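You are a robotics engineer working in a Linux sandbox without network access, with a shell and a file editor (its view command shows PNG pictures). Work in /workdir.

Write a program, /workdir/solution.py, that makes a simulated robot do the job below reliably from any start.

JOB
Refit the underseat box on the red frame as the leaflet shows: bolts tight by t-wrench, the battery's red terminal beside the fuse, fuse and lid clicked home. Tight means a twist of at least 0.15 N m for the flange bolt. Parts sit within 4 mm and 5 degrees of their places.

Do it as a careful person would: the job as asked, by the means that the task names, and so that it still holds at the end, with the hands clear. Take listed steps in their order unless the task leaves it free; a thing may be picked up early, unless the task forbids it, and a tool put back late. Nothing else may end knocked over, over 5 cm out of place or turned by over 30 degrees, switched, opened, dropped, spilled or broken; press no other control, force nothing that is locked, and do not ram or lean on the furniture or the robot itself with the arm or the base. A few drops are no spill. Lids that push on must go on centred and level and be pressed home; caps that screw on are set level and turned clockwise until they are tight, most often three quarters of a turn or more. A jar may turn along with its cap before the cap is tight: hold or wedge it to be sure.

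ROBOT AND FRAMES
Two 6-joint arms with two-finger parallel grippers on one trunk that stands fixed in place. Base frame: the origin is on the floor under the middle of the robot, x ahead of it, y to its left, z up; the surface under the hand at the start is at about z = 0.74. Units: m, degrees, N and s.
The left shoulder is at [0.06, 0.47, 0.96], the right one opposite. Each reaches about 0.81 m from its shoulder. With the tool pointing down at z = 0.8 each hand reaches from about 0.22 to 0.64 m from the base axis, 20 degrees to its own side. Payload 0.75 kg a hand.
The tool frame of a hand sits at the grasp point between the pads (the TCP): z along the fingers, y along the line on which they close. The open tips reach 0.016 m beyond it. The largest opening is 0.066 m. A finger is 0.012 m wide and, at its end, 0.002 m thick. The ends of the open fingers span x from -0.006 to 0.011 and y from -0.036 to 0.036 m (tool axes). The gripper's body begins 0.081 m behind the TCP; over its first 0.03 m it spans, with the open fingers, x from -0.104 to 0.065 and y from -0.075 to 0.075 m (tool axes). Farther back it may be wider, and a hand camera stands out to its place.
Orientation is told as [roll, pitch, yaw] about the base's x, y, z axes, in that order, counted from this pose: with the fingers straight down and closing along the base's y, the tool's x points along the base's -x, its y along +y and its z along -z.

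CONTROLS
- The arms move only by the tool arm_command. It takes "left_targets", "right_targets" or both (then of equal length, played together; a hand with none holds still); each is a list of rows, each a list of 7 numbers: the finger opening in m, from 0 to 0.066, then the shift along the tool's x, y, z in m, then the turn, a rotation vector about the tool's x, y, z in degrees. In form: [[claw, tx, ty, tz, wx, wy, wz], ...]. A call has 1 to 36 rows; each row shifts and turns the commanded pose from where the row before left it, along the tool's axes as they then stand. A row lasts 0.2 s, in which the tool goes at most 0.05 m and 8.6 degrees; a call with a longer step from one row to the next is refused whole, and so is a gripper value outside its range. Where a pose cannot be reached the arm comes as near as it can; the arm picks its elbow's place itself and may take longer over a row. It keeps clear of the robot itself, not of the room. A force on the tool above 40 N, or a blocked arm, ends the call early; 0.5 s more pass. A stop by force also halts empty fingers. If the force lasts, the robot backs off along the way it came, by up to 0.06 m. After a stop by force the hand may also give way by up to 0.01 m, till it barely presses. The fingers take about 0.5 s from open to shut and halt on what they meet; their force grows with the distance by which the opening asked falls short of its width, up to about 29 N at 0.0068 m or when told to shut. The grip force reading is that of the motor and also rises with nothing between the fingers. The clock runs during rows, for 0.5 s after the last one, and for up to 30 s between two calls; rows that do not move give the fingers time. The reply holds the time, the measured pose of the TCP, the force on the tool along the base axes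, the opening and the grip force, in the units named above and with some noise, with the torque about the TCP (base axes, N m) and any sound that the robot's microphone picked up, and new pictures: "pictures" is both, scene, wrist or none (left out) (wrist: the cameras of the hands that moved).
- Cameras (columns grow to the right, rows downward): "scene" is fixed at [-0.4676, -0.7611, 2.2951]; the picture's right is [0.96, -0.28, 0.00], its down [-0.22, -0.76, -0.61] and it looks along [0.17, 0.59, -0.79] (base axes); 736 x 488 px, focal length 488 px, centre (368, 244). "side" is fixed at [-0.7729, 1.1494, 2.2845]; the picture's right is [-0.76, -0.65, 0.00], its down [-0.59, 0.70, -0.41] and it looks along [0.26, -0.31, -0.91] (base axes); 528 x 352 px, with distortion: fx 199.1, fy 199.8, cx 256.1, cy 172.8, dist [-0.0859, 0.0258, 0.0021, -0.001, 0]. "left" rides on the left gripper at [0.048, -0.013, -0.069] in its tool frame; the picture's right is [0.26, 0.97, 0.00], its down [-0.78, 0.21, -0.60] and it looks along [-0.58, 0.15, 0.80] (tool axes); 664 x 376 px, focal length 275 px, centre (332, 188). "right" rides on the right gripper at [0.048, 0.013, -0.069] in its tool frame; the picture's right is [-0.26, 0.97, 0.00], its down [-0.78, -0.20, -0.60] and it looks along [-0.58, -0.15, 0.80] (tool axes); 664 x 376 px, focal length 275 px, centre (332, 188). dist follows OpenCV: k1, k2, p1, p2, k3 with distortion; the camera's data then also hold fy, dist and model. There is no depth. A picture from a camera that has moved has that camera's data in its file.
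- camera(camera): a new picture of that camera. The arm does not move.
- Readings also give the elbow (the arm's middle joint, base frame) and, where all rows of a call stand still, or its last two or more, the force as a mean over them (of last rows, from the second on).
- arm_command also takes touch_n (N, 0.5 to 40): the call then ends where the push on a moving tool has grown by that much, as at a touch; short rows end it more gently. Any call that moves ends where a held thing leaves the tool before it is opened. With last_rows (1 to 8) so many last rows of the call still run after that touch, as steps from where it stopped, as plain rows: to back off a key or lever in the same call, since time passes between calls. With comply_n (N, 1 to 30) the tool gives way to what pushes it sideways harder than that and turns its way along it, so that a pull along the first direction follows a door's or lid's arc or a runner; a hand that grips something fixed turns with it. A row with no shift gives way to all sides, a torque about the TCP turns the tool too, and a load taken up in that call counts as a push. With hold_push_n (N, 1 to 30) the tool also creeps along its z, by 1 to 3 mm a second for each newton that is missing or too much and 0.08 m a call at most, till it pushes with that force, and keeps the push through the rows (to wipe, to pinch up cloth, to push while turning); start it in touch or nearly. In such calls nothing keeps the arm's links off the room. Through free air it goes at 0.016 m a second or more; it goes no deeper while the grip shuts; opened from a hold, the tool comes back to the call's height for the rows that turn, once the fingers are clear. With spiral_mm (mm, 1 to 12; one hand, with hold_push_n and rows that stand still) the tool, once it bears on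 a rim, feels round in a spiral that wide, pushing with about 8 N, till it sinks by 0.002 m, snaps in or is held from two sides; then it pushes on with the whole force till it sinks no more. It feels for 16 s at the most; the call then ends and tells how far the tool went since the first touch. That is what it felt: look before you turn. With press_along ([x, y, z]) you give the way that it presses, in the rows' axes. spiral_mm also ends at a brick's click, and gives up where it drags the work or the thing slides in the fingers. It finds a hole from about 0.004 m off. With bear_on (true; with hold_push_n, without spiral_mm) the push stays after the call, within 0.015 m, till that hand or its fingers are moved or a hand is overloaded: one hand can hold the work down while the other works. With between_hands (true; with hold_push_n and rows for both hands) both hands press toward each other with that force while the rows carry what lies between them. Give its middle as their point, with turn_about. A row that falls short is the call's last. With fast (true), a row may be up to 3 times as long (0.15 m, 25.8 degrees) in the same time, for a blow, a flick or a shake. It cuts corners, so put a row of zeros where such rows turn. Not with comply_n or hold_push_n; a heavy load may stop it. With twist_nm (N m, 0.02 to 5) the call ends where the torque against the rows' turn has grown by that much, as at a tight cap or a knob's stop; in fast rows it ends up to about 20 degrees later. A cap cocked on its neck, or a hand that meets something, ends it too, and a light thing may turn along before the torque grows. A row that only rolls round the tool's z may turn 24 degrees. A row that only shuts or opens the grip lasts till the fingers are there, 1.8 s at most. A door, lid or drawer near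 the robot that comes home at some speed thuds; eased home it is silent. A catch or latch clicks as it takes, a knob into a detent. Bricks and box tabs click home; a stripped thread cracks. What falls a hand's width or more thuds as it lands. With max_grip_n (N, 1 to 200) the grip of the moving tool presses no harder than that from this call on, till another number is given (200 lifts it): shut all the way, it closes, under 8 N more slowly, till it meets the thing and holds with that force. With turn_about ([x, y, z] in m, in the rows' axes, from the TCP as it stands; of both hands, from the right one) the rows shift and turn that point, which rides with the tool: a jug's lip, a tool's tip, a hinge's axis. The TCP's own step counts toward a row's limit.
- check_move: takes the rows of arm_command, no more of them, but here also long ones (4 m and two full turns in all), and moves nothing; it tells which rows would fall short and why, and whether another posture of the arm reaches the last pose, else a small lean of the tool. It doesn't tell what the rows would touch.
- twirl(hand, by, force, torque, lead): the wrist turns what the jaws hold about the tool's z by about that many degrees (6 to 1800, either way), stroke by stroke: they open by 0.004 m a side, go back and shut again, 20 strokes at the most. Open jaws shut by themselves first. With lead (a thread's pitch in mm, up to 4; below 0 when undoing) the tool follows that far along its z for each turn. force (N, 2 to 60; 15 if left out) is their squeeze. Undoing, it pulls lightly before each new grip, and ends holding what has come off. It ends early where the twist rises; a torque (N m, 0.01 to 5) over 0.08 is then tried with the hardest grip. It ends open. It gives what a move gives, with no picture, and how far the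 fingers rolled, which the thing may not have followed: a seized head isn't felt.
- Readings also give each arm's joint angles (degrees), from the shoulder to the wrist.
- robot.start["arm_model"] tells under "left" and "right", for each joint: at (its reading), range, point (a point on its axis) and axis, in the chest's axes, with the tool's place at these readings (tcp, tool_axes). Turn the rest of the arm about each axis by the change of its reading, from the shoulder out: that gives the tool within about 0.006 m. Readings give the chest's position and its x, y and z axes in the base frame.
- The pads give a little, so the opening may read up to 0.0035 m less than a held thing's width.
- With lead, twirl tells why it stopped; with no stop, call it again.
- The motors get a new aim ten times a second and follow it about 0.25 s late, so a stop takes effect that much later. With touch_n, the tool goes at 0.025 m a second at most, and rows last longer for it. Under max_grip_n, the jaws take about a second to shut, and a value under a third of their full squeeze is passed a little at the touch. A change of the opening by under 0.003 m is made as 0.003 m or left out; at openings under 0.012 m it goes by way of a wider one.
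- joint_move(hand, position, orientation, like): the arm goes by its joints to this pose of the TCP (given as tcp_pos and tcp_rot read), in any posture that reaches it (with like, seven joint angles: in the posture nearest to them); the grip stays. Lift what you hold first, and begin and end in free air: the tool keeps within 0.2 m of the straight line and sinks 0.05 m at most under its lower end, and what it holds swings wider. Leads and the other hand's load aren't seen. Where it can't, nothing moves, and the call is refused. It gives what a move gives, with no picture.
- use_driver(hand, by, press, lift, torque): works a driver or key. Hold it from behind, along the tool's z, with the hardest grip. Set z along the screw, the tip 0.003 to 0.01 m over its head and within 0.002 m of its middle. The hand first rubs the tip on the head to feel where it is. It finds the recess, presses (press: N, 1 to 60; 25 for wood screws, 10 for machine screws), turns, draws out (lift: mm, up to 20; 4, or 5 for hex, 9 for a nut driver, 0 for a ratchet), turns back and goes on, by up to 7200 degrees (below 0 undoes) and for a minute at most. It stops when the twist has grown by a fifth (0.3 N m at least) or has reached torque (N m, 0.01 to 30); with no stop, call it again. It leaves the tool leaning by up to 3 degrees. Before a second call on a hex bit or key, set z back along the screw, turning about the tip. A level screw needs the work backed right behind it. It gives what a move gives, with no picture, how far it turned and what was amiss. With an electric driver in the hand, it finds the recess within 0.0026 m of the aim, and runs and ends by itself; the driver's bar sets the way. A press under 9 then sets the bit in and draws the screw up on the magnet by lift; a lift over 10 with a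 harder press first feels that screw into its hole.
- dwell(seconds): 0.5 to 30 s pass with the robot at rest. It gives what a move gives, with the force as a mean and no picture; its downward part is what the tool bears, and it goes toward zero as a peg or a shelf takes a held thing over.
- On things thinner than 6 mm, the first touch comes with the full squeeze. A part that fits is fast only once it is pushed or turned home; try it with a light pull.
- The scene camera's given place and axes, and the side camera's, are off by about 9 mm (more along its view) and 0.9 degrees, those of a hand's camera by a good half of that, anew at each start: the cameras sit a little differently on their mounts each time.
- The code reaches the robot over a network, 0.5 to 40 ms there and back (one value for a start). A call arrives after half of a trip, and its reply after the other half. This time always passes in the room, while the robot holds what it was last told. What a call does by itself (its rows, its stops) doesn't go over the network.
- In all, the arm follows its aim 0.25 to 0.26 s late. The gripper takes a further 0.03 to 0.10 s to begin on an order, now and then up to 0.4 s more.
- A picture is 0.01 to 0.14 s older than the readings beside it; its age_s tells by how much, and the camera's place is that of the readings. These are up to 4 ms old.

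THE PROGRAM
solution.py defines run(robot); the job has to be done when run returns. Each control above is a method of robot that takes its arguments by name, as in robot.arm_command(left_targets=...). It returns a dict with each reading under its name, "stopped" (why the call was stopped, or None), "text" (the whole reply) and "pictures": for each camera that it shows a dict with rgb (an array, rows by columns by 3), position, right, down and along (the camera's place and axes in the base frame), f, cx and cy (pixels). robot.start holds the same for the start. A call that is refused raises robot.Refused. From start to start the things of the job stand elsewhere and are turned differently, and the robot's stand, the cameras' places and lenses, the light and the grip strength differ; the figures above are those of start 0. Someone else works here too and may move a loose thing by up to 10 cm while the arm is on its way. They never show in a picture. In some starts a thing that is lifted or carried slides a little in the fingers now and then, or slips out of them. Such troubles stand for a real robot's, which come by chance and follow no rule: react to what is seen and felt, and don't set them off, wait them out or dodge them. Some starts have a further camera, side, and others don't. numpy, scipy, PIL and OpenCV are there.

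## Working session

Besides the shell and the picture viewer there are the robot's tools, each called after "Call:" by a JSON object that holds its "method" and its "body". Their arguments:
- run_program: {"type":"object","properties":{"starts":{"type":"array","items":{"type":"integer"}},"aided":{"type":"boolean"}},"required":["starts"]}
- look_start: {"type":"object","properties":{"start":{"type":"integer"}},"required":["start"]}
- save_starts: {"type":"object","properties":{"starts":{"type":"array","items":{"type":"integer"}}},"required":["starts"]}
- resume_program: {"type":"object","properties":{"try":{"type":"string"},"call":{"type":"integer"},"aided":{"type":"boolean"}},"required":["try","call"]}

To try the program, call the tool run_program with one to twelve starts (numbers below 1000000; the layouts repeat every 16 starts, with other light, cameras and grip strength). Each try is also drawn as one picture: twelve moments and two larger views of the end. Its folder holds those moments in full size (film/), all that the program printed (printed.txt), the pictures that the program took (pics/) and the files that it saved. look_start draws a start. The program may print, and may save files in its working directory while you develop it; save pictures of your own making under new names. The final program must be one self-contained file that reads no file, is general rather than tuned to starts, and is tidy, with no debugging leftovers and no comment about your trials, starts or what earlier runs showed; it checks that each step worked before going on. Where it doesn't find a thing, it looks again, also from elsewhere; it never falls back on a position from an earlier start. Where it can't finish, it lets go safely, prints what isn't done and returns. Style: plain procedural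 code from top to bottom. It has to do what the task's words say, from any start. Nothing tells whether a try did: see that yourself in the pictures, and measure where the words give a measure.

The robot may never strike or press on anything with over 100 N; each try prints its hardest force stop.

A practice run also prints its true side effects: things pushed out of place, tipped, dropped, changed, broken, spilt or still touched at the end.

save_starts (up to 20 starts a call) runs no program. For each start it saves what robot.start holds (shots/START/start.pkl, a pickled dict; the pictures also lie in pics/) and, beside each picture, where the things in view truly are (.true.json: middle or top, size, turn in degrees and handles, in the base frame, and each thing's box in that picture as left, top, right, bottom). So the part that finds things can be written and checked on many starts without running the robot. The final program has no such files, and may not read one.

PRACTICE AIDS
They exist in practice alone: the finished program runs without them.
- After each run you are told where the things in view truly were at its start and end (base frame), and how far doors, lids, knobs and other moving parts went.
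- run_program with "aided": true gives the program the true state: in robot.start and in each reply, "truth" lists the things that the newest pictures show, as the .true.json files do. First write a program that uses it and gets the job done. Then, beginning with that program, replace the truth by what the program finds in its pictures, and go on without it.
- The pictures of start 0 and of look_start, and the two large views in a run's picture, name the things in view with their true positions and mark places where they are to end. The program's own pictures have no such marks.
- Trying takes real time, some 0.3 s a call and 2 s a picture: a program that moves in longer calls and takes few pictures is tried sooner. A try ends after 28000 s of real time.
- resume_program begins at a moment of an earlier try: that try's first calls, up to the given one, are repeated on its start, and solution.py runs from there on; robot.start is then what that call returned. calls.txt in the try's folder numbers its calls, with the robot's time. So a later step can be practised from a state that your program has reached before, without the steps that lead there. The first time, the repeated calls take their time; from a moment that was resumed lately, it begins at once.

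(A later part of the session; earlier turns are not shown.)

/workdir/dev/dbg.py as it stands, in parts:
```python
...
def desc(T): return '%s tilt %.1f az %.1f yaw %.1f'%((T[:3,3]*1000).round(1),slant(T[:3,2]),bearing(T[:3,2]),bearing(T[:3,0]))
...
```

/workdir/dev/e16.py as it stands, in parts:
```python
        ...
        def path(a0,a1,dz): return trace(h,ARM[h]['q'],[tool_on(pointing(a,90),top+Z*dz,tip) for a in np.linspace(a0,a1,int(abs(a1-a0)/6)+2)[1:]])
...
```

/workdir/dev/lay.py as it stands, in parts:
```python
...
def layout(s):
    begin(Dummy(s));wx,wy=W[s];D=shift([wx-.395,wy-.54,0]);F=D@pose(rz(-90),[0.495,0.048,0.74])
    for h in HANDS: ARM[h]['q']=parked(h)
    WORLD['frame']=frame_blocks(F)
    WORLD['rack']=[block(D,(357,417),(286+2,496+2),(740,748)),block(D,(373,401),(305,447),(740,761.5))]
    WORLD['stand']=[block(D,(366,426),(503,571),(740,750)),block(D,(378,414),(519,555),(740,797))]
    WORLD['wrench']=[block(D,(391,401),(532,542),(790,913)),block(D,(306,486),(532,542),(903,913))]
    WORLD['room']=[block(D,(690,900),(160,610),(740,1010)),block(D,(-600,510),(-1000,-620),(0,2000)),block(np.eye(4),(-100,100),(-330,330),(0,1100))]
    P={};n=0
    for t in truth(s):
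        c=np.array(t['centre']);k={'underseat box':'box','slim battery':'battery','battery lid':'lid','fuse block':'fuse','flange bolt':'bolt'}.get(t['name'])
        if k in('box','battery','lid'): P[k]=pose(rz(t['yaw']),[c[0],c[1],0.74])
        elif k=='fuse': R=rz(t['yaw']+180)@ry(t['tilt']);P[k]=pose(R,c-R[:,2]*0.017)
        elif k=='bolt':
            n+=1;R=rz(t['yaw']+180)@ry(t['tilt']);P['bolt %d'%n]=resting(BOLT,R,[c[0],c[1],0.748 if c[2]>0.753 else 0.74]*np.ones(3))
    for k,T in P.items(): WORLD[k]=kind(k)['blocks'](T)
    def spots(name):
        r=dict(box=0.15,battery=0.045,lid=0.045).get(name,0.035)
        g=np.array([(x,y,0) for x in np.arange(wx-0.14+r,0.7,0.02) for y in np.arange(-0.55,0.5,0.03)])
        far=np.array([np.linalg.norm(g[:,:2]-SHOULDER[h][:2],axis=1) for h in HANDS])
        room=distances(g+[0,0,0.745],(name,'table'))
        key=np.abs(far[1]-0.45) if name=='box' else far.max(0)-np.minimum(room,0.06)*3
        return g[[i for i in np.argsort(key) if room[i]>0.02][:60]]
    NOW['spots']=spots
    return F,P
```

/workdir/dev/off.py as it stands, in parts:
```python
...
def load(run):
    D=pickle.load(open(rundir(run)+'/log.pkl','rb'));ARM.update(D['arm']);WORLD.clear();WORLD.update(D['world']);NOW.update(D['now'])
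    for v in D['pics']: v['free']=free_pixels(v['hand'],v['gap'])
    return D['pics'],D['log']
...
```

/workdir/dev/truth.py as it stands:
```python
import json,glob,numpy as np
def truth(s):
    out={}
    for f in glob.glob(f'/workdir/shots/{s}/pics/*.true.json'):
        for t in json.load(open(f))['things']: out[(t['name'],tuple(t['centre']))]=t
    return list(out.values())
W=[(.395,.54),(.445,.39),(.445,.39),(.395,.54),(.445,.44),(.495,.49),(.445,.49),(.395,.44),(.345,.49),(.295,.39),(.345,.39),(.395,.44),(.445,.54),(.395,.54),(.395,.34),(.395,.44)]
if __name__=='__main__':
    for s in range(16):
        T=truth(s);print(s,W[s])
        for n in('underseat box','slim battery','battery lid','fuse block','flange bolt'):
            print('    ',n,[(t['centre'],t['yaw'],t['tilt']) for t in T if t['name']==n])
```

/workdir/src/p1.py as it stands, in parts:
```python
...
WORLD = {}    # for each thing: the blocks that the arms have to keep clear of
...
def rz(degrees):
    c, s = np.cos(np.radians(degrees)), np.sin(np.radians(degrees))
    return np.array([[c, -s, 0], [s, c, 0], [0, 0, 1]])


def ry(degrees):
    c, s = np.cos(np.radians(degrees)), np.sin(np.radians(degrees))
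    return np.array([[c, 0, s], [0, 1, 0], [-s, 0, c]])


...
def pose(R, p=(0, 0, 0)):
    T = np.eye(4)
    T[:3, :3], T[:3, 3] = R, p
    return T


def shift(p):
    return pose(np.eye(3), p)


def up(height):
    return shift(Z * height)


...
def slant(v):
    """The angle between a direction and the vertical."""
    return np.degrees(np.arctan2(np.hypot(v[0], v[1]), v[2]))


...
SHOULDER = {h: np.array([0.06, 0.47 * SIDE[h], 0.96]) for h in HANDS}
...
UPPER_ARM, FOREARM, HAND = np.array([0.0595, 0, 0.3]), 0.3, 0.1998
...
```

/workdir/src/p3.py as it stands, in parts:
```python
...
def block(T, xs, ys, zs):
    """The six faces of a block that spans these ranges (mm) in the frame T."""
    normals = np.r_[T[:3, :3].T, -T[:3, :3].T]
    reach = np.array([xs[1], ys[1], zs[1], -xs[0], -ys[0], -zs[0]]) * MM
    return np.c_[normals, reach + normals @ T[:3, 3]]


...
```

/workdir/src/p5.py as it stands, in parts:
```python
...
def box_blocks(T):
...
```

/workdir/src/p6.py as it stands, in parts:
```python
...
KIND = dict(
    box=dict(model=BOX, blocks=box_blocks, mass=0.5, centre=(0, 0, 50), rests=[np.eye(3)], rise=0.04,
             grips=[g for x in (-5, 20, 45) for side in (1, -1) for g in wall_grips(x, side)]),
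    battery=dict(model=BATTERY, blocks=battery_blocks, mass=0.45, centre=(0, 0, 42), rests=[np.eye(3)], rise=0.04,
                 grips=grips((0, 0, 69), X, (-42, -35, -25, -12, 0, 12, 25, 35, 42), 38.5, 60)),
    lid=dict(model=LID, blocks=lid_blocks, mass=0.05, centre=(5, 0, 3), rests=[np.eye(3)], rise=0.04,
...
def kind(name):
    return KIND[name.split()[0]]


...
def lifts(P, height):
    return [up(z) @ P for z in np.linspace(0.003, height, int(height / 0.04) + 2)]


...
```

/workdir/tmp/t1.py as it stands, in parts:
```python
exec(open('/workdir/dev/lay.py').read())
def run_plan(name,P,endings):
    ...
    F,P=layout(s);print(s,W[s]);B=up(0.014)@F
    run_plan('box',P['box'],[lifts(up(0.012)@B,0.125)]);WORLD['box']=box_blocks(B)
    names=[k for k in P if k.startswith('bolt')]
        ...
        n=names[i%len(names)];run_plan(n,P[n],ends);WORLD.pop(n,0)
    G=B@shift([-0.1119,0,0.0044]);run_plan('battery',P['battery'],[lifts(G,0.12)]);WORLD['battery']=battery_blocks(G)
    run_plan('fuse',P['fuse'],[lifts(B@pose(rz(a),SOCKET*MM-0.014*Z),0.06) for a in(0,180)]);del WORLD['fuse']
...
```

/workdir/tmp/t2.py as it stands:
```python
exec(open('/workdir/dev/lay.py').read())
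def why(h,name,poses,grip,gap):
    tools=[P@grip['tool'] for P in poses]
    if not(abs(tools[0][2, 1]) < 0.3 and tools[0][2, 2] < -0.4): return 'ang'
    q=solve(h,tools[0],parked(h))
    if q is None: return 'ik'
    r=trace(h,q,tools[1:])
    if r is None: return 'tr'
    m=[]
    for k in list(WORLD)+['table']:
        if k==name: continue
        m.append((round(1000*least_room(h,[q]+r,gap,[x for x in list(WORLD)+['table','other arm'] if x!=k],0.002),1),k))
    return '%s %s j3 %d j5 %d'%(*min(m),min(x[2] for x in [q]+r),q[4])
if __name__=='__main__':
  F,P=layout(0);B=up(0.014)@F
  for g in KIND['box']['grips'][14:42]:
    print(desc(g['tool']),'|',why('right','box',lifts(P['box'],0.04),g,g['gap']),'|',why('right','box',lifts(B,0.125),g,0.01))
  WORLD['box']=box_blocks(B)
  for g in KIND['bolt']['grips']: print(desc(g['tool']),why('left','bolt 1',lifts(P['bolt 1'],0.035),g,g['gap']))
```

View /workdir/tmp/a.png

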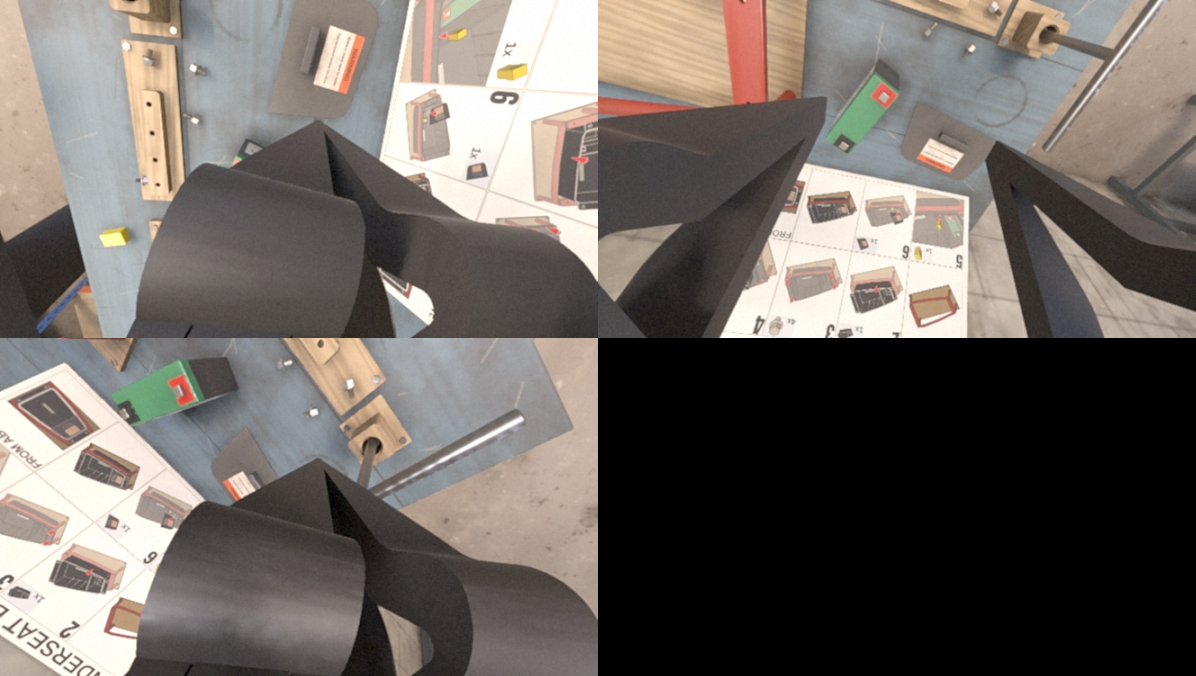

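View /workdir/start0/pics/000_side.png

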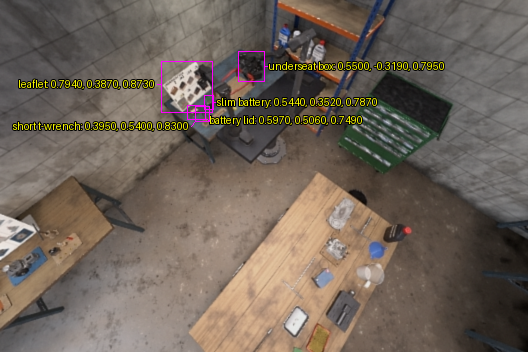

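```bash
cd /workdir; python - <<'EOF'
import sys;sys.path.insert(0,'dev')
from truth import *
for s in range(16):
  print(s,W[s],[(t['name'][:7],np.round(np.array(t['centre'][:2])-W[s],3).tolist(),t['yaw']) for t in truth(s) if t['name'] in('leaflet','short t-wrench')],set(t['name'] for t in truth(s))-{'leaflet','short t-wrench','flange bolt','fuse block','battery lid','slim battery','underseat box'})
EOF
python - <<'EOF'
import re
s=open('/workdir/dev/lay.py').read()
s=s.replace("block(D,(690,900),(160,610),(740,1010))","block(D@pose(rz(2)@ry(-54),[0.695,0.384,0.74]),(0,330),(-212,212),(-200,3))").replace("block(np.eye(4),(-100,100),(-330,330),(0,1100))","block(np.eye(4),(-150,60),(-100,100),(0,1500))")
open('/workdir/dev/lay.py','w').write(s)
s=open('/workdir/tmp/t1.py').read()
s=s.replace("lifts(up(0.012)@B,0.125)","lifts(up(0.02)@B,0.105)").replace("[lifts(G,0.12)]","[lifts(up(0.008)@G,0.107)]")
open('/workdir/tmp/t1.py','w').write(s)
EOF
export OMP_NUM_THREADS=1; (timeout 550 python tmp/t1.py 0 1 2 3 4 5 6 7 > tmp/o1.txt 2>&1 &) ; timeout 550 python tmp/t1.py 8 9 10 11 12 13 14 15 > tmp/o2.txt 2>&1; sleep 15; cat tmp/o1.txt tmp/o2.txt | grep -E "^[0-9]|FAILED|box|batt|lid"
```

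```text
0 (0.395, 0.54) [('short t', [0.0, 0.0], 0.0), ('leaflet', [0.399, -0.153], -88.0)] set()
1 (0.445, 0.39) [('short t', [0.0, 0.0], 0.0)] set()
2 (0.445, 0.39) [('short t', [0.0, 0.0], 0.0)] set()
3 (0.395, 0.54) [('short t', [0.0, 0.0], 0.0)] set()
4 (0.445, 0.44) [('short t', [0.0, 0.0], 0.0)] set()
5 (0.495, 0.49) [('short t', [0.0, 0.0], 0.0)] set()
6 (0.445, 0.49) [('short t', [0.0, 0.0], 0.0)] set()
7 (0.395, 0.44) [('short t', [0.0, 0.0], 0.0)] set()
8 (0.345, 0.49) [('short t', [0.0, 0.0], 0.0)] set()
9 (0.295, 0.39) [('short t', [0.0, 0.0], 0.0), ('leaflet', [0.418, -0.271], -90.0)] set()
10 (0.345, 0.39) [('short t', [0.0, 0.0], 0.0)] set()
11 (0.395, 0.44) [('short t', [0.0, 0.0], 0.0)] set()
12 (0.445, 0.54) [('short t', [0.0, 0.0], 0.0)] set()
13 (0.395, 0.54) [('short t', [0.0, 0.0], 0.0)] set()
14 (0.395, 0.34) [('short t', [0.0, 0.0], 0.0)] set()
15 (0.395, 0.44) [('short t', [0.0, 0.0], 0.0)] set()
0 (0.395, 0.54)
   box r c0.7 t20>t20 az72 (0s)
   battery l c0.0 t0>t0 az0 (0s)
   lid l c0.0 t0>t0 az0 (0s)
1 (0.445, 0.39)
   box r c0.5 t4>t4 az-5 (0s)
   battery FAILED
   lid l c4.8 t42>t42 az0 (0s)
2 (0.445, 0.39)
   box r c3.3 t20>t20 az-83 (0s)
   battery FAILED
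   lid l c3.8 t42>t42 az0 (0s)
3 (0.395, 0.54)
   box r c0.7 t20>t20 az72 (0s)
   battery l c0.1 t11>t12 az0 (0s)
   lid l c0.0 t0>t0 az0 (0s)
4 (0.445, 0.44)
   box r c0.7 t20>t20 az72 (0s)
   battery l c0.5 t24>t25 az0 (0s)
   lid l c1.5 t25>t25 az0 (0s)
5 (0.495, 0.49)
   box r c0.8 t20>t20 az72 (0s)
   bolt 1 FAILED
   battery l c0.8 t35>t35 az0 (0s)
   lid l c1.6 t25>t25 az0 (0s)
6 (0.445, 0.49)
   box r c0.5 t10>t10 az60 (0s)
   battery l c1.0 t25>t25 az0 (0s)
   lid FAILED
7 (0.395, 0.44)
   box r c0.5 t4>t4 az-5 (0s)
   battery l c0.3 t25>t25 az0 (0s)
   lid l c3.3 t0>t0 az0 [0.5  0.26](0s) | l c0.2 t25>t25 az0 (0s)
8 (0.345, 0.49)
   box r c0.5 t4>t4 az-5 (0s)
   battery l c0.0 t0>t0 az0 (0s)
   lid l c0.0 t0>t0 az0 (0s)
9 (0.295, 0.39)
   box r c0.5 t4>t4 az-5 (0s)
   bolt 1 FAILED
   bolt 4 FAILED
   battery l c0.1 t12>t12 az0 (0s)
   lid l c0.1 t12>t12 az0 (0s)
10 (0.345, 0.39)
   box r c0.5 t4>t4 az-5 (0s)
   battery l c0.4 t24>t25 az0 (0s)
   lid l c3.2 t0>t0 az0 [0.45 0.23](0s) | l c0.2 t25>t25 az0 (0s)
11 (0.395, 0.44)
   box r c0.5 t4>t4 az-5 (0s)
   battery l c3.5 t24>t25 az-90 [0.3  0.08](1s) | l c0.3 t25>t25 az0 (0s)
   lid l c0.2 t25>t25 az0 (0s)
12 (0.445, 0.54)
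   box r c0.8 t20>t20 az72 (0s)
   bolt 1 FAILED
   battery l c0.1 t12>t12 az0 (0s)
   lid l c0.1 t12>t12 az0 (0s)
13 (0.395, 0.54)
   box r c0.7 t20>t20 az72 (0s)
   bolt 4 FAILED
   battery l c0.0 t0>t0 az0 (0s)
   fuse FAILED
   lid l c0.0 t0>t0 az0 (0s)
14 (0.395, 0.34)
   box r c0.5 t4>t4 az-5 (0s)
   battery FAILED
   lid FAILED
15 (0.395, 0.44)
   box r c0.5 t4>t4 az-5 (0s)
   battery l c3.4 t12>t12 az-90 [0.3 0.2](1s) | l c0.3 t25>t25 az0 (0s)
   lid l c0.2 t25>t25 az0 (0s)
```

```bash
cd /workdir; cat > tmp/t4.py <<'EOF'
__name__='x';exec(open('/workdir/tmp/t2.py').read())
def reach(h,T): return np.linalg.norm(T[:3,3]-T[:3,2]*HAND-SHOULDER[h]).round(3)
F,P=layout(14);B=up(0.014)@F;WORLD['box']=box_blocks(B)
for g in KIND['battery']['grips']: print(desc(P['battery']@g['tool']),reach('left',P['battery']@g['tool']),why('left','battery',lifts(P['battery'],0.04),g,0.06))
F,P=layout(1);B=up(0.014)@F;WORLD['box']=box_blocks(B);G=B@shift([-0.1119,0,0.0044])
for g in KIND['battery']['grips'][:6]: print(desc(G@g['tool']),[why('left','battery',lifts(up(z)@G,0.115-z),g,0.0445) for z in(0,0.008,0.015)])
for s,n in((5,'bolt 1'),(9,'bolt 1'),(9,'bolt 4'),(12,'bolt 1'),(13,'bolt 4'),(13,'fuse')):
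    F,P=layout(s);B=up(0.014)@F
    if n!='fuse': WORLD['box']=box_blocks(B)
    starts=[P[n]@pose(rz(a)) for a in (range(0,360,20) if slant(P[n][:3,2])>160 else(-15,0,15))]
    R=[(why('left',n,lifts(S,0.035),g,g['gap']),g['gap'],desc(S@g['tool'])) for S in starts for g in kind(n)['grips']]
    R=sorted([r for r in R if ' ' in r[0]],key=lambda r:-float(r[0].split()[0]))
    print(s,n,desc(P[n]),W[s]);[print('    ',r) for r in R[:4]]
EOF
export OMP_NUM_THREADS=1; python tmp/t4.py 2>&1 | sed 's/np.float64//g'
```

```text
[641.3  93.2 816.1] tilt 138.0 az 103.0 yaw 103.0 0.794 ik
[640.4  97.1 819.7] tilt 138.0 az 103.0 yaw -77.0 0.791 ik
[641.   94.1 817.3] tilt 145.0 az 103.0 yaw 103.0 0.779 ik
[640.1  98.4 820.4] tilt 145.0 az 103.0 yaw -77.0 0.775 ik
[640.7  95.7 818.7] tilt 155.0 az 103.0 yaw 103.0 0.755 ik
[639.6 100.4 821. ] tilt 155.0 az 103.0 yaw -77.0 0.751 ik
[640.2  98.  820.2] tilt 168.0 az 103.0 yaw 103.0 0.722 ik
[639.  103.1 821.3] tilt 168.0 az 103.0 yaw -77.0 0.718 ik
[639.6 100.4 821. ] tilt 180.0 az 0.0 yaw 103.0 0.69 ik
[638.4 105.6 821. ] tilt 180.0 az 0.0 yaw -77.0 0.686 ik
[639.  102.9 821.3] tilt 168.0 az -77.0 yaw 103.0 0.659 ik
[637.8 108.  820.2] tilt 168.0 az -77.0 yaw -77.0 0.655 ik
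[638.4 105.6 821. ] tilt 155.0 az -77.0 yaw 103.0 0.628 ik
[637.3 110.3 818.7] tilt 155.0 az -77.0 yaw -77.0 0.625 ik
[637.9 107.6 820.4] tilt 145.0 az -77.0 yaw 103.0 0.607 ik
[637.  111.9 817.3] tilt 145.0 az -77.0 yaw -77.0 0.604 ik
[637.6 108.9 819.7] tilt 138.0 az -77.0 yaw 103.0 0.594 ik
[636.7 112.8 816.1] tilt 138.0 az -77.0 yaw -77.0 0.592 ik
[535.    9.9 834.5] tilt 138.0 az 0.0 yaw 0.0 ['-1.0 box j3 38 j5 53', '-0.3 box j3 38 j5 54', '2.6 box j3 38 j5 54']
[539.    9.9 838.1] tilt 138.0 az 0.0 yaw -180.0 ['-1.9 box j3 35 j5 54', '0.8 box j3 35 j5 55', '6.1 box j3 35 j5 55']
[535.9   9.9 835.7] tilt 145.0 az 0.0 yaw 0.0 ['tr', 'tr', 'tr']
[540.3   9.9 838.8] tilt 145.0 az 0.0 yaw -180.0 ['tr', 'tr', 'tr']
[537.5   9.9 837.1] tilt 155.0 az 0.0 yaw 0.0 ['ik', 'ik', 'ik']
[542.4   9.9 839.4] tilt 155.0 az 0.0 yaw -180.0 ['ik', 'ik', 'ik']
5 bolt 1 [481.  405.2 755.1] tilt 100.0 az -66.0 yaw 114.0 (0.495, 0.49)
     ('1.1 rack j3 96 j5 51', 0.024, '[484.1 398.3 766.1] tilt 173.0 az 114.0 yaw 114.0')
     ('1.1 rack j3 103 j5 41', 0.024, '[483.  400.8 766.7] tilt 174.0 az -66.0 yaw 114.0')
     ('1.0 rack j3 75 j5 80', 0.024, '[485.9 402.  766.3] tilt 155.0 az 151.2 yaw -68.7')
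     ('1.0 rack j3 100 j5 51', 0.024, '[480.1 399.4 766.3] tilt 155.0 az 76.8 yaw -63.3')
9 bolt 1 [321.  325.  749.4] tilt 175.0 az -151.0 yaw 29.0 (0.295, 0.39)
     ('1.7 wrench j3 108 j5 67', 0.018000000000000002, '[329.7 326.6 754.3] tilt 145.3 az -168.5 yaw -172.1')
     ('1.4 rack j3 105 j5 70', 0.018000000000000002, '[329.6 323.7 754.4] tilt 146.0 az 173.9 yaw 167.0')
     ('1.3 rack j3 108 j5 67', 0.024, '[329.7 326.6 754.3] tilt 145.3 az -168.5 yaw -172.1')
     ('1.2 rack j3 99 j5 81', 0.018000000000000002, '[327.7 326.3 756. ] tilt 132.3 az -169.4 yaw 7.2')
9 bolt 4 [308.2 124.4 747.8] tilt 106.0 az 50.0 yaw -130.0 (0.295, 0.39)
     ('1.7 rack j3 104 j5 54', 0.018000000000000002, '[314.1 131.4 757.7] tilt 139.0 az -130.0 yaw 50.0')
     ('1.5 rack j3 104 j5 54', 0.018000000000000002, '[316.7 134.5 754.1] tilt 139.0 az -130.0 yaw -130.0')
     ('1.4 rack j3 117 j5 19', 0.018000000000000002, '[311.3 132.9 757.5] tilt 160.3 az -79.8 yaw -129.2')
     ('0.9 rack j3 118 j5 28', 0.018000000000000002, '[309.6 131.1 758.4] tilt 150.1 az -99.3 yaw 47.1')
12 bolt 1 [457.  402.8 755.1] tilt 100.0 az -87.0 yaw 93.0 (0.445, 0.54)
     ('1.6 rack j3 104 j5 47', 0.028, '[459.7 401.3 767. ] tilt 170.0 az 93.0 yaw -177.0')
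     ('1.6 rack j3 101 j5 53', 0.028, '[455.4 401.1 767.2] tilt 168.8 az 119.7 yaw 3.9')
     ('1.6 rack j3 99 j5 53', 0.028, '[460.8 401.4 766.7] tilt 168.8 az 119.7 yaw -176.1')
     ('1.4 rack j3 108 j5 40', 0.028, '[458.7 401.2 767.2] tilt 168.8 az 66.3 yaw -177.9')
13 bolt 4 [396.  282.6 747.8] tilt 106.0 az 62.0 yaw -118.0 (0.395, 0.54)
     ('0.3 rack j3 92 j5 75', 0.024, '[403.1 289.5 757.1] tilt 134.6 az -136.9 yaw 71.1')
     ('0.1 rack j3 93 j5 74', 0.018000000000000002, '[403.  289.2 757.3] tilt 136.5 az -137.9 yaw 70.2')
     ('-0.8 rack j3 124 j5 22', 0.018000000000000002, '[397.2 291.7 757.5] tilt 160.3 az -67.8 yaw -117.2')
     ('-0.8 rack j3 124 j5 21', 0.018000000000000002, '[394.8 287.  758.8] tilt 160.3 az -67.8 yaw 62.8')
13 fuse [509.8 202.8 757.1] tilt 87.0 az -61.0 yaw -61.0 (0.395, 0.54)
     ('-9.3 frame j3 65 j5 60', 0.034, '[522.4 180.1 770.5] tilt 177.0 az -61.0 yaw 119.0')
     ('-9.7 frame j3 77 j5 49', 0.034, '[517.1 183.3 769.8] tilt 164.7 az 17.9 yaw -61.0')
     ('-10.0 frame j3 82 j5 45', 0.048, '[515.4 187.3 770. ] tilt 154.8 az 22.6 yaw -149.6')
     ('-10.2 frame j3 78 j5 48', 0.048, '[512.7 185.7 768.9] tilt 164.7 az 17.9 yaw 29.8')
```

```bash
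cd /workdir; python - <<'EOF'
import pickle
s=pickle.load(open('shots/0/start.pkl','rb'))
for h in ('left','right'):
  m=s['arm_model'][h]
  print(h,[ (j.get('range') if isinstance(j,dict) else j) for j in (m['joints'] if 'joints' in m else m.values())])
EOF
cat dev/ba0.py dev/kba.py
```

```text
left [[12.8, 7.41, 0.0, 82.31, 0.03, 91.2, 12.74], [[-175.0, 175.0], [-104.0, 70.0], [0.0, 0.0], [2.0, 178.0], [-175.0, 175.0], [-105.0, 126.0], [-175.0, 175.0]], [[0.06, 0.47, -0.048], [0.06, 0.47, 0.0], [0.06, 0.47, 0.0], [0.1553, 0.4483, 0.2898], [0.3504, 0.404, 0.2908], [0.4479, 0.3819, 0.2913], [0.4462, 0.3822, 0.1866]], [[0.0, 0.0, -1.0], [0.2215, 0.9752, 0.0], [0.0, 0.0, 0.0], [0.2215, 0.9752, 0.0], [-0.9751, 0.2215, -0.0049], [0.2215, 0.9752, -0.0006], [0.0158, -0.003, 0.9999]], [False, False, False, False, False, False, False], [0.4448, 0.3825, 0.0916], [[-0.9999, 0.0001, 0.015], [0.0002, 1.0, 0.003], [-0.015, 0.003, -0.9999]]]
right [[64.5, 39.78, 0.0, 40.82, 0.06, 100.43, 64.21], [[-175.0, 175.0], [-104.0, 70.0], [0.0, 0.0], [2.0, 178.0], [-175.0, 175.0], [-105.0, 126.0], [-175.0, 175.0]], [[0.06, -0.47, -0.048], [0.06, -0.47, 0.0], [0.06, -0.47, 0.0], [0.1624, -0.2555, 0.1925], [0.2473, -0.0774, 0.2251], [0.2898, 0.0117, 0.2415], [0.2889, 0.01, 0.1368]], [[0.0, 0.0, 1.0], [-0.9025, 0.4306, 0.0], [0.0, 0.0, 0.0], [-0.9025, 0.4306, 0.0], [0.4248, 0.8904, 0.1634], [-0.9026, 0.4304, 0.001], [-0.0086, -0.0158, -0.9998]], [False, False, False, False, False, False, False], [0.2882, 0.0085, 0.0418], [[-1.0, -0.0042, 0.0079], [-0.0044, 0.9999, -0.0158], [-0.0078, -0.0158, -0.9998]]]
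from ld import *
import cv2, scipy.sparse as sp, scipy.sparse.linalg as spl
F=275.4;CX=332-0.5;CY=188-0.5
K=np.array([[F,0,CX],[0,F,CY],[0,0,1]])
def finger_masks(V):
    M={}
    for h in('left','right'):
        for g in set(round(v['gap'],2) for v in V):
            ims=[v['rgb'].astype(np.float32).mean(2) for v in V if v['h']==h and round(v['gap'],2)==g]
            if len(ims)<6: continue
            m=np.percentile(np.array(ims),60,axis=0)<85
            m=cv2.morphologyEx(m.astype(np.uint8),cv2.MORPH_OPEN,np.ones((9,9)))
            M[h,g]=cv2.dilate(m,np.ones((15,15)))
    return M
def feats(v,mask,z=0.74,res=0.0008):
    T=v['T'];c=T[:3,3]
    # footprint
    d=T[:3,:3]@np.linalg.inv(K)@np.array([332,130,1]);ctr=c+d*(z-c[2])/min(d[2],-0.5)
    N=1000;x0,y0=ctr[0]-N*res/2,ctr[1]-N*res/2
    A=np.array([[0,res,x0-c[0]],[res,0,y0-c[1]],[0,0,z-c[2]]])
    H=K@T[:3,:3].T@A
    g=cv2.cvtColor(v['rgb'],cv2.COLOR_RGB2GRAY)
    w=cv2.warpPerspective(g,H,(N,N),flags=cv2.INTER_CUBIC|cv2.WARP_INVERSE_MAP,borderMode=cv2.BORDER_REPLICATE)
    ok=255*(1-mask);ok[:4]=0;ok[-4:]=0;ok[:,:4]=0;ok[:,-4:]=0
    m=cv2.warpPerspective(ok,H,(N,N),flags=cv2.INTER_NEAREST|cv2.WARP_INVERSE_MAP)
    uu,vv=np.meshgrid(np.arange(N),np.arange(N));dep=H[2,0]*uu+H[2,1]*vv+H[2,2]
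    m[(dep<0.02)|(dep>0.6)]=0
    s=cv2.SIFT_create(3000,contrastThreshold=0.008,edgeThreshold=8,enable_precise_upscale=True)
    kp=s.detect(cv2.GaussianBlur(w,(0,0),0.8),m)
    seen=set();k2=[]
    for k in kp:
        key=(round(k.pt[0]),round(k.pt[1]))
        if key in seen or k.size<2.5 or k.size>20: continue
        seen.add(key);k.angle=0;k2.append(k)
    kp,des=s.compute(w,k2)
    if not kp: return np.zeros((0,2)),np.zeros((0,128),np.float32)
    P=np.array([k.pt for k in kp]);p=np.c_[P,np.ones(len(P))]@H.T
    des=np.sqrt(des/des.sum(1,keepdims=True))
    return p[:,:2]/p[:,2:],des.astype(np.float32)
def rays(T,uv):
    d=np.c_[(uv[:,0]-CX)/F,(uv[:,1]-CY)/F,np.ones(len(uv))]@T[:3,:3].T
    return d/np.linalg.norm(d,axis=1,keepdims=True)
def project(T,P):
    p=(np.atleast_2d(P)-T[:3,3])@T[:3,:3]
    return np.c_[p[:,0]/p[:,2]*F+CX,p[:,1]/p[:,2]*F+CY]
def on_plane(T,uv,z):
    d=rays(T,np.atleast_2d(np.array(uv,float)));return T[:3,3]+d*((z-T[2,3])/d[:,2])[:,None]
def triang(Ts,uvs):
    A=np.zeros((3,3));b=np.zeros(3)
    for T,uv in zip(Ts,uvs):
        d=rays(T,np.array([uv],float))[0];M=np.eye(3)-np.outer(d,d);A+=M;b+=M@T[:3,3]
    return np.linalg.solve(A+1e-9*np.eye(3),b)
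def ba(Ts,T0,P,oi,oj,uv,sp_=0.015,sr=np.radians(3),iters=15,c=1.0):
    n=len(Ts);m=len(P);Ts=[t.copy() for t in Ts];P=P.copy()
    for it in range(iters):
        Rs=np.array([t[:3,:3] for t in Ts])[oi];cs=np.array([t[:3,3] for t in Ts])[oi]
        d=P[oj]-cs;p=np.einsum('nij,ni->nj',Rs,d)
        r=np.c_[p[:,0]/p[:,2]*F+CX,p[:,1]/p[:,2]*F+CY]-uv
        e=np.linalg.norm(r,axis=1);cc=max(c,20*0.6**it);w=1/np.sqrt(1+(e/cc)**2)/0.5
        Jp=np.zeros((len(r),2,3));Jp[:,0,0]=Jp[:,1,1]=F/p[:,2];Jp[:,0,2]=-F*p[:,0]/p[:,2]**2;Jp[:,1,2]=-F*p[:,1]/p[:,2]**2
        JP=np.einsum('nak,nik->nai',Jp,Rs)*w[:,None,None]
        Jr=np.cross(JP,d[:,None,:])
        rows=np.repeat(np.arange(2*len(r)),9)
        cols=np.repeat(np.c_[6*oi[:,None]+np.arange(6),6*n+3*oj[:,None]+np.arange(3)],2,axis=0).ravel()
        J=sp.csr_matrix((np.concatenate([-JP,Jr,JP],2).ravel(),(rows,cols)),shape=(2*len(r),6*n+3*m))
        pw=np.r_[np.tile([1/sp_]*3+[1/sr]*3,n),np.zeros(3*m)]
        pr=np.r_[np.concatenate([np.r_[t[:3,3]-t0[:3,3],np.radians(rvec(t[:3,:3]@t0[:3,:3].T))] for t,t0 in zip(Ts,T0)]),np.zeros(3*m)]
        H=(J.T@J+sp.diags(pw**2+np.r_[np.zeros(6*n),np.full(3*m,1e3)])).tocsc();g=J.T@(r*w[:,None]).ravel()+pw**2*pr
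        B=H[6*n:,6*n:].tobsr((3,3));Bi=sp.bsr_matrix((np.linalg.inv(B.data),B.indices,B.indptr),shape=B.shape).tocsr()
        W=H[:6*n,6*n:];WB=W@Bi
        Sx=(H[:6*n,:6*n]-WB@W.T).toarray()
        dx=-np.linalg.solve(Sx,g[:6*n]-WB@g[6*n:]);dP=-Bi@(g[6*n:]+W.T@dx)
        for i in range(n):
            Ts[i][:3,3]+=dx[6*i:6*i+3];Ts[i][:3,:3]=Rot.from_rotvec(dx[6*i+3:6*i+6]).as_matrix()@Ts[i][:3,:3]
        P+=dP.reshape(-1,3)
    return Ts,P,e
def tracks(FE,pairs):
    par={}
    def find(a):
        while par.setdefault(a,a)!=a: par[a]=par[par[a]];a=par[a]
        return a
    for i,j,a,b in pairs:
        for x,y in zip(a,b): par[find((i,x))]=find((j,y))
    G={}
    for k in list(par): G.setdefault(find(k),[]).append(k)
    out=[]
    for g in G.values():
        vs=[i for i,_ in g]
        g=[k for k in g if vs.count(k[0])==1]
        if len(g)>=2: out.append(g)
    return out
def match(V,FE,Ts,tol):
    pairs=[]
    for i in range(len(V)):
        for j in range(i):
            (a,da),(b,db)=FE[i],FE[j]
            if len(a)<5 or len(b)<5: continue
            A=on_plane(Ts[i],a,0.76);B=on_plane(Ts[j],b,0.76)
            D=np.linalg.norm(A[:,None,:2]-B[None,:,:2],axis=2)
            Sm=da@db.T;Sm[D>0.09]=0
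            k=Sm.argmax(1);s=Sm[np.arange(len(a)),k];S2=Sm.copy();S2[np.arange(len(a)),k]=0
            ok=(Sm.argmax(0)[k]==np.arange(len(a)))&(s>0.9)&((1-s)<0.6*(1-S2.max(1)))
            ia=np.where(ok)[0];ib=k[ok]
            if len(ia)<8: continue
            if tol is None:
                H,inl=cv2.findHomography(a[ia],b[ib],cv2.RANSAC,2.5)
                if H is None or inl.sum()<10: continue
                inl=inl.ravel()>0
            else:
                ra,rb=rays(Ts[i],a[ia]),rays(Ts[j],b[ib]);t=Ts[j][:3,3]-Ts[i][:3,3]
                if np.linalg.norm(t)<0.01: continue
                nn=np.cross(t,ra);nn/=np.linalg.norm(nn,axis=1,keepdims=True)
                inl=np.abs((nn*rb).sum(1))*F<tol
                if inl.sum()<5: continue
            pairs.append((i,j,ia[inl],ib[inl]))
    return pairs
def solve(V,FE):
    T0=[v['T'] for v in V];Ts=T0
    for tol in (None,4,1.5):
        pairs=match(V,FE,Ts,tol);tr=tracks(FE,pairs)
        if tol is None: P=np.array([np.mean([on_plane(Ts[i],FE[i][0][k],0.745)[0] for i,k in g],0) for g in tr])
        else:
            tr=[g for g in tr if len(g)>=3]
            P=np.array([triang([Ts[i] for i,k in g],[FE[i][0][k] for i,k in g]) for g in tr])
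            ok=(P[:,2]>0.7)&(P[:,2]<1.02);P=P[ok];tr=[g for g,o in zip(tr,ok) if o]
        oi=np.array([i for g in tr for i,k in g]);oj=np.array([j for j,g in enumerate(tr) for _ in g]);uv=np.array([FE[i][0][k] for g in tr for i,k in g])
        Ts,P,e=ba(Ts,T0,P,oi,oj,uv)
        cnt=np.bincount(oi[e<1.5],minlength=len(V))
        print(len(pairs),len(tr),len(e),np.median(e),(e<1.5).mean(),cnt)
    return Ts,P,oi,oj,uv,e,cnt
if __name__=='__main__':
    run=sys.argv[1]
    V=views(run);M=finger_masks(V)
    V=[v for v in V if (v['h'],round(v['gap'],2)) in M]
    FE=[feats(v,M[v['h'],round(v['gap'],2)].copy()) for v in V]
    print([len(f[0]) for f in FE])
    R=solve(V,FE)
    pickle.dump((V,R),open(f'/workdir/tmp/ba_{run}.pkl','wb'))
    for v,T,c in zip(V,R[0],R[-1]): print(v['h'][0],c,v['q'],((T-v['T'])[:3,3]*1000).round(1),rvec(T[:3,:3]@v['T'][:3,:3].T).round(2))
from ld import *
import scipy.sparse as sp, cv2
def ex(v): return pose(Rot.from_rotvec(np.radians(v[3:])).as_matrix(),v[:3]/1000)
def chain(h,q):
    R=rz(q[0]);ax=[Z,R[:,1]];pt=[SH[h],SH[h]]
    R=R@ry(q[1]);p=SH[h]+R@UP;ax.append(R[:,1]);pt.append(p)
    R=R@ry(q[2]);w=p+R[:,2]*FORE;ax.append(R[:,2]);pt.append(w)
    R=R@rz(q[3]);ax.append(R[:,1]);pt.append(w)
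    R=R@ry(q[4]);ax.append(R[:,2]);pt.append(w)
    R=R@rz(q[5])
    return np.array(ax),np.array(pt),R,p,w
def grav(h,q):
    ax,pt,R,el,w=chain(h,q)
    ms=[(0.8,SH[h]+0.7*(el-SH[h]),1),(0.35,el+0.35*(w-el),2),(0.45,el+0.85*(w-el),3),(0.85,w+R@np.array([0.0,0,0.07]),5)]
    return np.array([sum(ax[j]@np.cross(c-pt[j],[0,0,-9.81*m]) for m,c,k in ms if k>=j) for j in range(6)])
NP=48
def model(v,x):
    x=x.reshape(-1,6);h=v['h'];q=v['qs']
    return pose(np.eye(3),SH[h])@ex(x[1])@pose(np.eye(3),-SH[h])@fk(h,q+x[2]+x[3]*v['g']+x[4]*v['s']+x[5]*v['f1']+x[6]*v['f2']+x[7]*v['f3'])@ex(x[0])@v['M0']
def dT(A,B): return np.r_[(A-B)[:3,3],Rot.from_matrix(A[:3,:3]@B[:3,:3].T).as_rotvec()]
def kba(V,Ts,P,oi,oj,uv,flat,sig,isig,sp_=0.0005,sr=np.radians(0.1),iters=8,th=None):
    n=len(Ts);m=len(P);Ts=[t.copy() for t in Ts];P=P.copy()
    hi=np.array([v['h']=='right' for v in V]).astype(int)
    th=np.zeros((2,NP)) if th is None else th.copy();kk=np.zeros((2,4));N=6*n+8+2*NP
    for it in range(iters):
        Rs=np.array([t[:3,:3] for t in Ts])[oi];cs=np.array([t[:3,3] for t in Ts])[oi];k=kk[hi[oi]]
        d=P[oj]-cs;p=np.einsum('nij,ni->nj',Rs,d);xy=p[:,:2]/p[:,2:];r2=(xy**2).sum(1,keepdims=True)
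        F=275.4
        r=xy*(F+k[:,:1]+F*k[:,3:]*r2)+[331.5,187.5]+k[:,1:3]-uv
        e=np.linalg.norm(r,axis=1);w=1/np.sqrt(1+(e/0.7)**2)/0.4
        Jp=np.zeros((len(r),2,3));Jp[:,0,0]=Jp[:,1,1]=F/p[:,2];Jp[:,:,2]=-F*xy/p[:,2:]
        JP=np.einsum('nak,nik->nai',Jp,Rs);Jr=np.cross(JP,d[:,None,:])
        Jk=np.zeros((len(r),2,4));Jk[:,:,0]=xy;Jk[:,0,1]=1;Jk[:,1,2]=1;Jk[:,:,3]=F*xy*r2
        rows=np.repeat(np.arange(2*len(r)),13)
        cols=np.repeat(np.c_[6*oi[:,None]+np.arange(6),6*n+4*hi[oi][:,None]+np.arange(4),N+3*oj[:,None]+np.arange(3)],2,axis=0).ravel()
        J=sp.csr_matrix(((np.concatenate([-JP,Jr,Jk,JP],2)*w[:,None,None]).ravel(),(rows,cols)),shape=(2*len(r),N+3*m))
        dz=P[:,2]-0.74;wz=flat/0.0005**2/(1+(dz/max(0.001,0.01*0.5**it))**2)
        pw=np.full((m,3),1e3);pw[:,2]+=wz;gz=np.zeros((m,3));gz[:,2]=wz*dz
        H=(J.T@J+sp.diags(np.r_[np.zeros(N),pw.ravel()])).tocsc();g=J.T@(r*w[:,None]).ravel()+np.r_[np.zeros(N),gz.ravel()]
        B=H[N:,N:].tobsr((3,3));Bi=sp.bsr_matrix((np.linalg.inv(B.data),B.indices,B.indptr),shape=B.shape).tocsr()
        W=H[:N,N:];WB=W@Bi
        Sx=(H[:N,:N]-WB@W.T).toarray();gx=g[:N]-WB@g[N:]
        wv=np.r_[[1/sp_]*3,[1/sr]*3];dev=[]
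        for i,v in enumerate(V):
            x=th[hi[i]];M=model(v,x);A=np.zeros((6,N));A[:,6*i:6*i+6]=np.eye(6);o=6*n+8+NP*hi[i]
            for a in np.where(sig>0)[0]:
                y=x.copy();y[a]+=0.01;A[:,o+a]=-dT(model(v,y),M)/0.01
            rr=dT(Ts[i],M);dev.append(rr);A*=wv[:,None];Sx+=A.T@A;gx+=A.T@(rr*wv)
        s=np.maximum(np.r_[isig,isig,sig,sig],1e-6);ii=np.arange(6*n,N)
        Sx[ii,ii]+=1/s**2;gx[ii]+=np.r_[kk.ravel(),th.ravel()]/s**2
        dx=-np.linalg.solve(Sx,gx);dP=-Bi@(g[N:]+W.T@dx)
        for i in range(n):
            Ts[i][:3,3]+=dx[6*i:6*i+3];Ts[i][:3,:3]=Rot.from_rotvec(dx[6*i+3:6*i+6]).as_matrix()@Ts[i][:3,:3]
        P+=dP.reshape(-1,3);kk+=dx[6*n:6*n+8].reshape(2,4);th+=dx[6*n+8:].reshape(2,NP)
    dev=np.array(dev);sd=np.sqrt(np.diag(np.linalg.inv(Sx)))[6*n+8:].reshape(2,-1,6)
    for a in (0,1):
        if (hi==a).any(): print(' dev mm',(dev[hi==a,:3].std(0)*1000).round(2),'deg',np.degrees(dev[hi==a,3:].std(0)).round(3),'intr',kk[a])
    print(' med',np.median(e).round(3),'flat',np.median(np.abs(P[flat>0,2]-0.74)).round(5))
    return Ts,P,th,kk,dev,sd
def prep(V):
    M0={}
    for h in('left','right'):
        Ms=[inv(v['tcp'])@v['T'] for v in V if v['h']==h]
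        if Ms: M0[h]=pose(Rot.from_matrix([m[:3,:3] for m in Ms]).mean().as_matrix(),np.mean([m[:3,3] for m in Ms],0))
    for v in V:
        h=v['h'];v['M0']=M0[h];v['qs']=ik(h,v['T']@inv(M0[h]),v['q'],-5);v['g']=grav(h,v['qs'])
        v['s']=np.clip((v['qs']-ik(h,v['cmd'],v['q'],-5))/0.3,-1,1);v['f1']=np.tanh(v['g']/0.03)
        v['f2']=np.sin(np.radians(v['qs']));v['f3']=np.cos(np.radians(v['qs']))
def blue(V,P,oi,oj,uv):
    sc=np.zeros(len(P));n=np.zeros(len(P))
    for i,v in enumerate(V):
        im=cv2.GaussianBlur(v['rgb'].astype(np.float32),(0,0),1.5)
        b=cv2.erode(((im[...,2]-im[...,0])/(im.sum(2)+10)),np.ones((9,9)))
        s=oi==i;u=uv[s].round().astype(int);np.add.at(sc,oj[s],b[u[:,1],u[:,0]]>0.0);np.add.at(n,oj[s],1)
    return (sc>0.6*n)*1.0
if __name__=='__main__':
    V,(Ts,P,oi,oj,uv,e,cnt)=pickle.load(open('/workdir/tmp/ba_004_start0.pkl','rb'))
    ok=e<2;oi,oj,uv=oi[ok],oj[ok],uv[ok]
    prep(V);flat=blue(V,P,oi,oj,uv);print(flat.sum())
    def sg(**k):
        d=dict(m=[5,5,5,.7,.7,.7],b=[0]*6,o=[1]*6,g=[0]*6,s=[0]*6,f1=[0]*6,f2=[0]*6,f3=[0]*6);d.update(k);return np.ravel(list(d.values())).astype(float)
    for name,sig,isig in [('off',sg(),[0]*4),('grav',sg(g=[1]*6),[0]*4),('grav+intr',sg(g=[1]*6),[3,3,3,.02]),('grav+intr+base',sg(g=[1]*6,b=[3,3,3,.5,.5,.5]),[3,3,3,.02]),('grav+intr+s+f1',sg(g=[1]*6,s=[.3]*6,f1=[.3]*6),[3,3,3,.02])]:
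        print(name)
        R=kba(V,Ts,P,oi,oj,uv,flat,sig,np.array(isig,float))
        use=sig.reshape(-1,6).any(1)
        print(np.c_[R[2][0].reshape(-1,6)[use],R[2][1].reshape(-1,6)[use]].round(2))
        pickle.dump((V,R,oi,oj,uv,flat),open(f'/workdir/tmp/kba_{name}.pkl','wb'))
```

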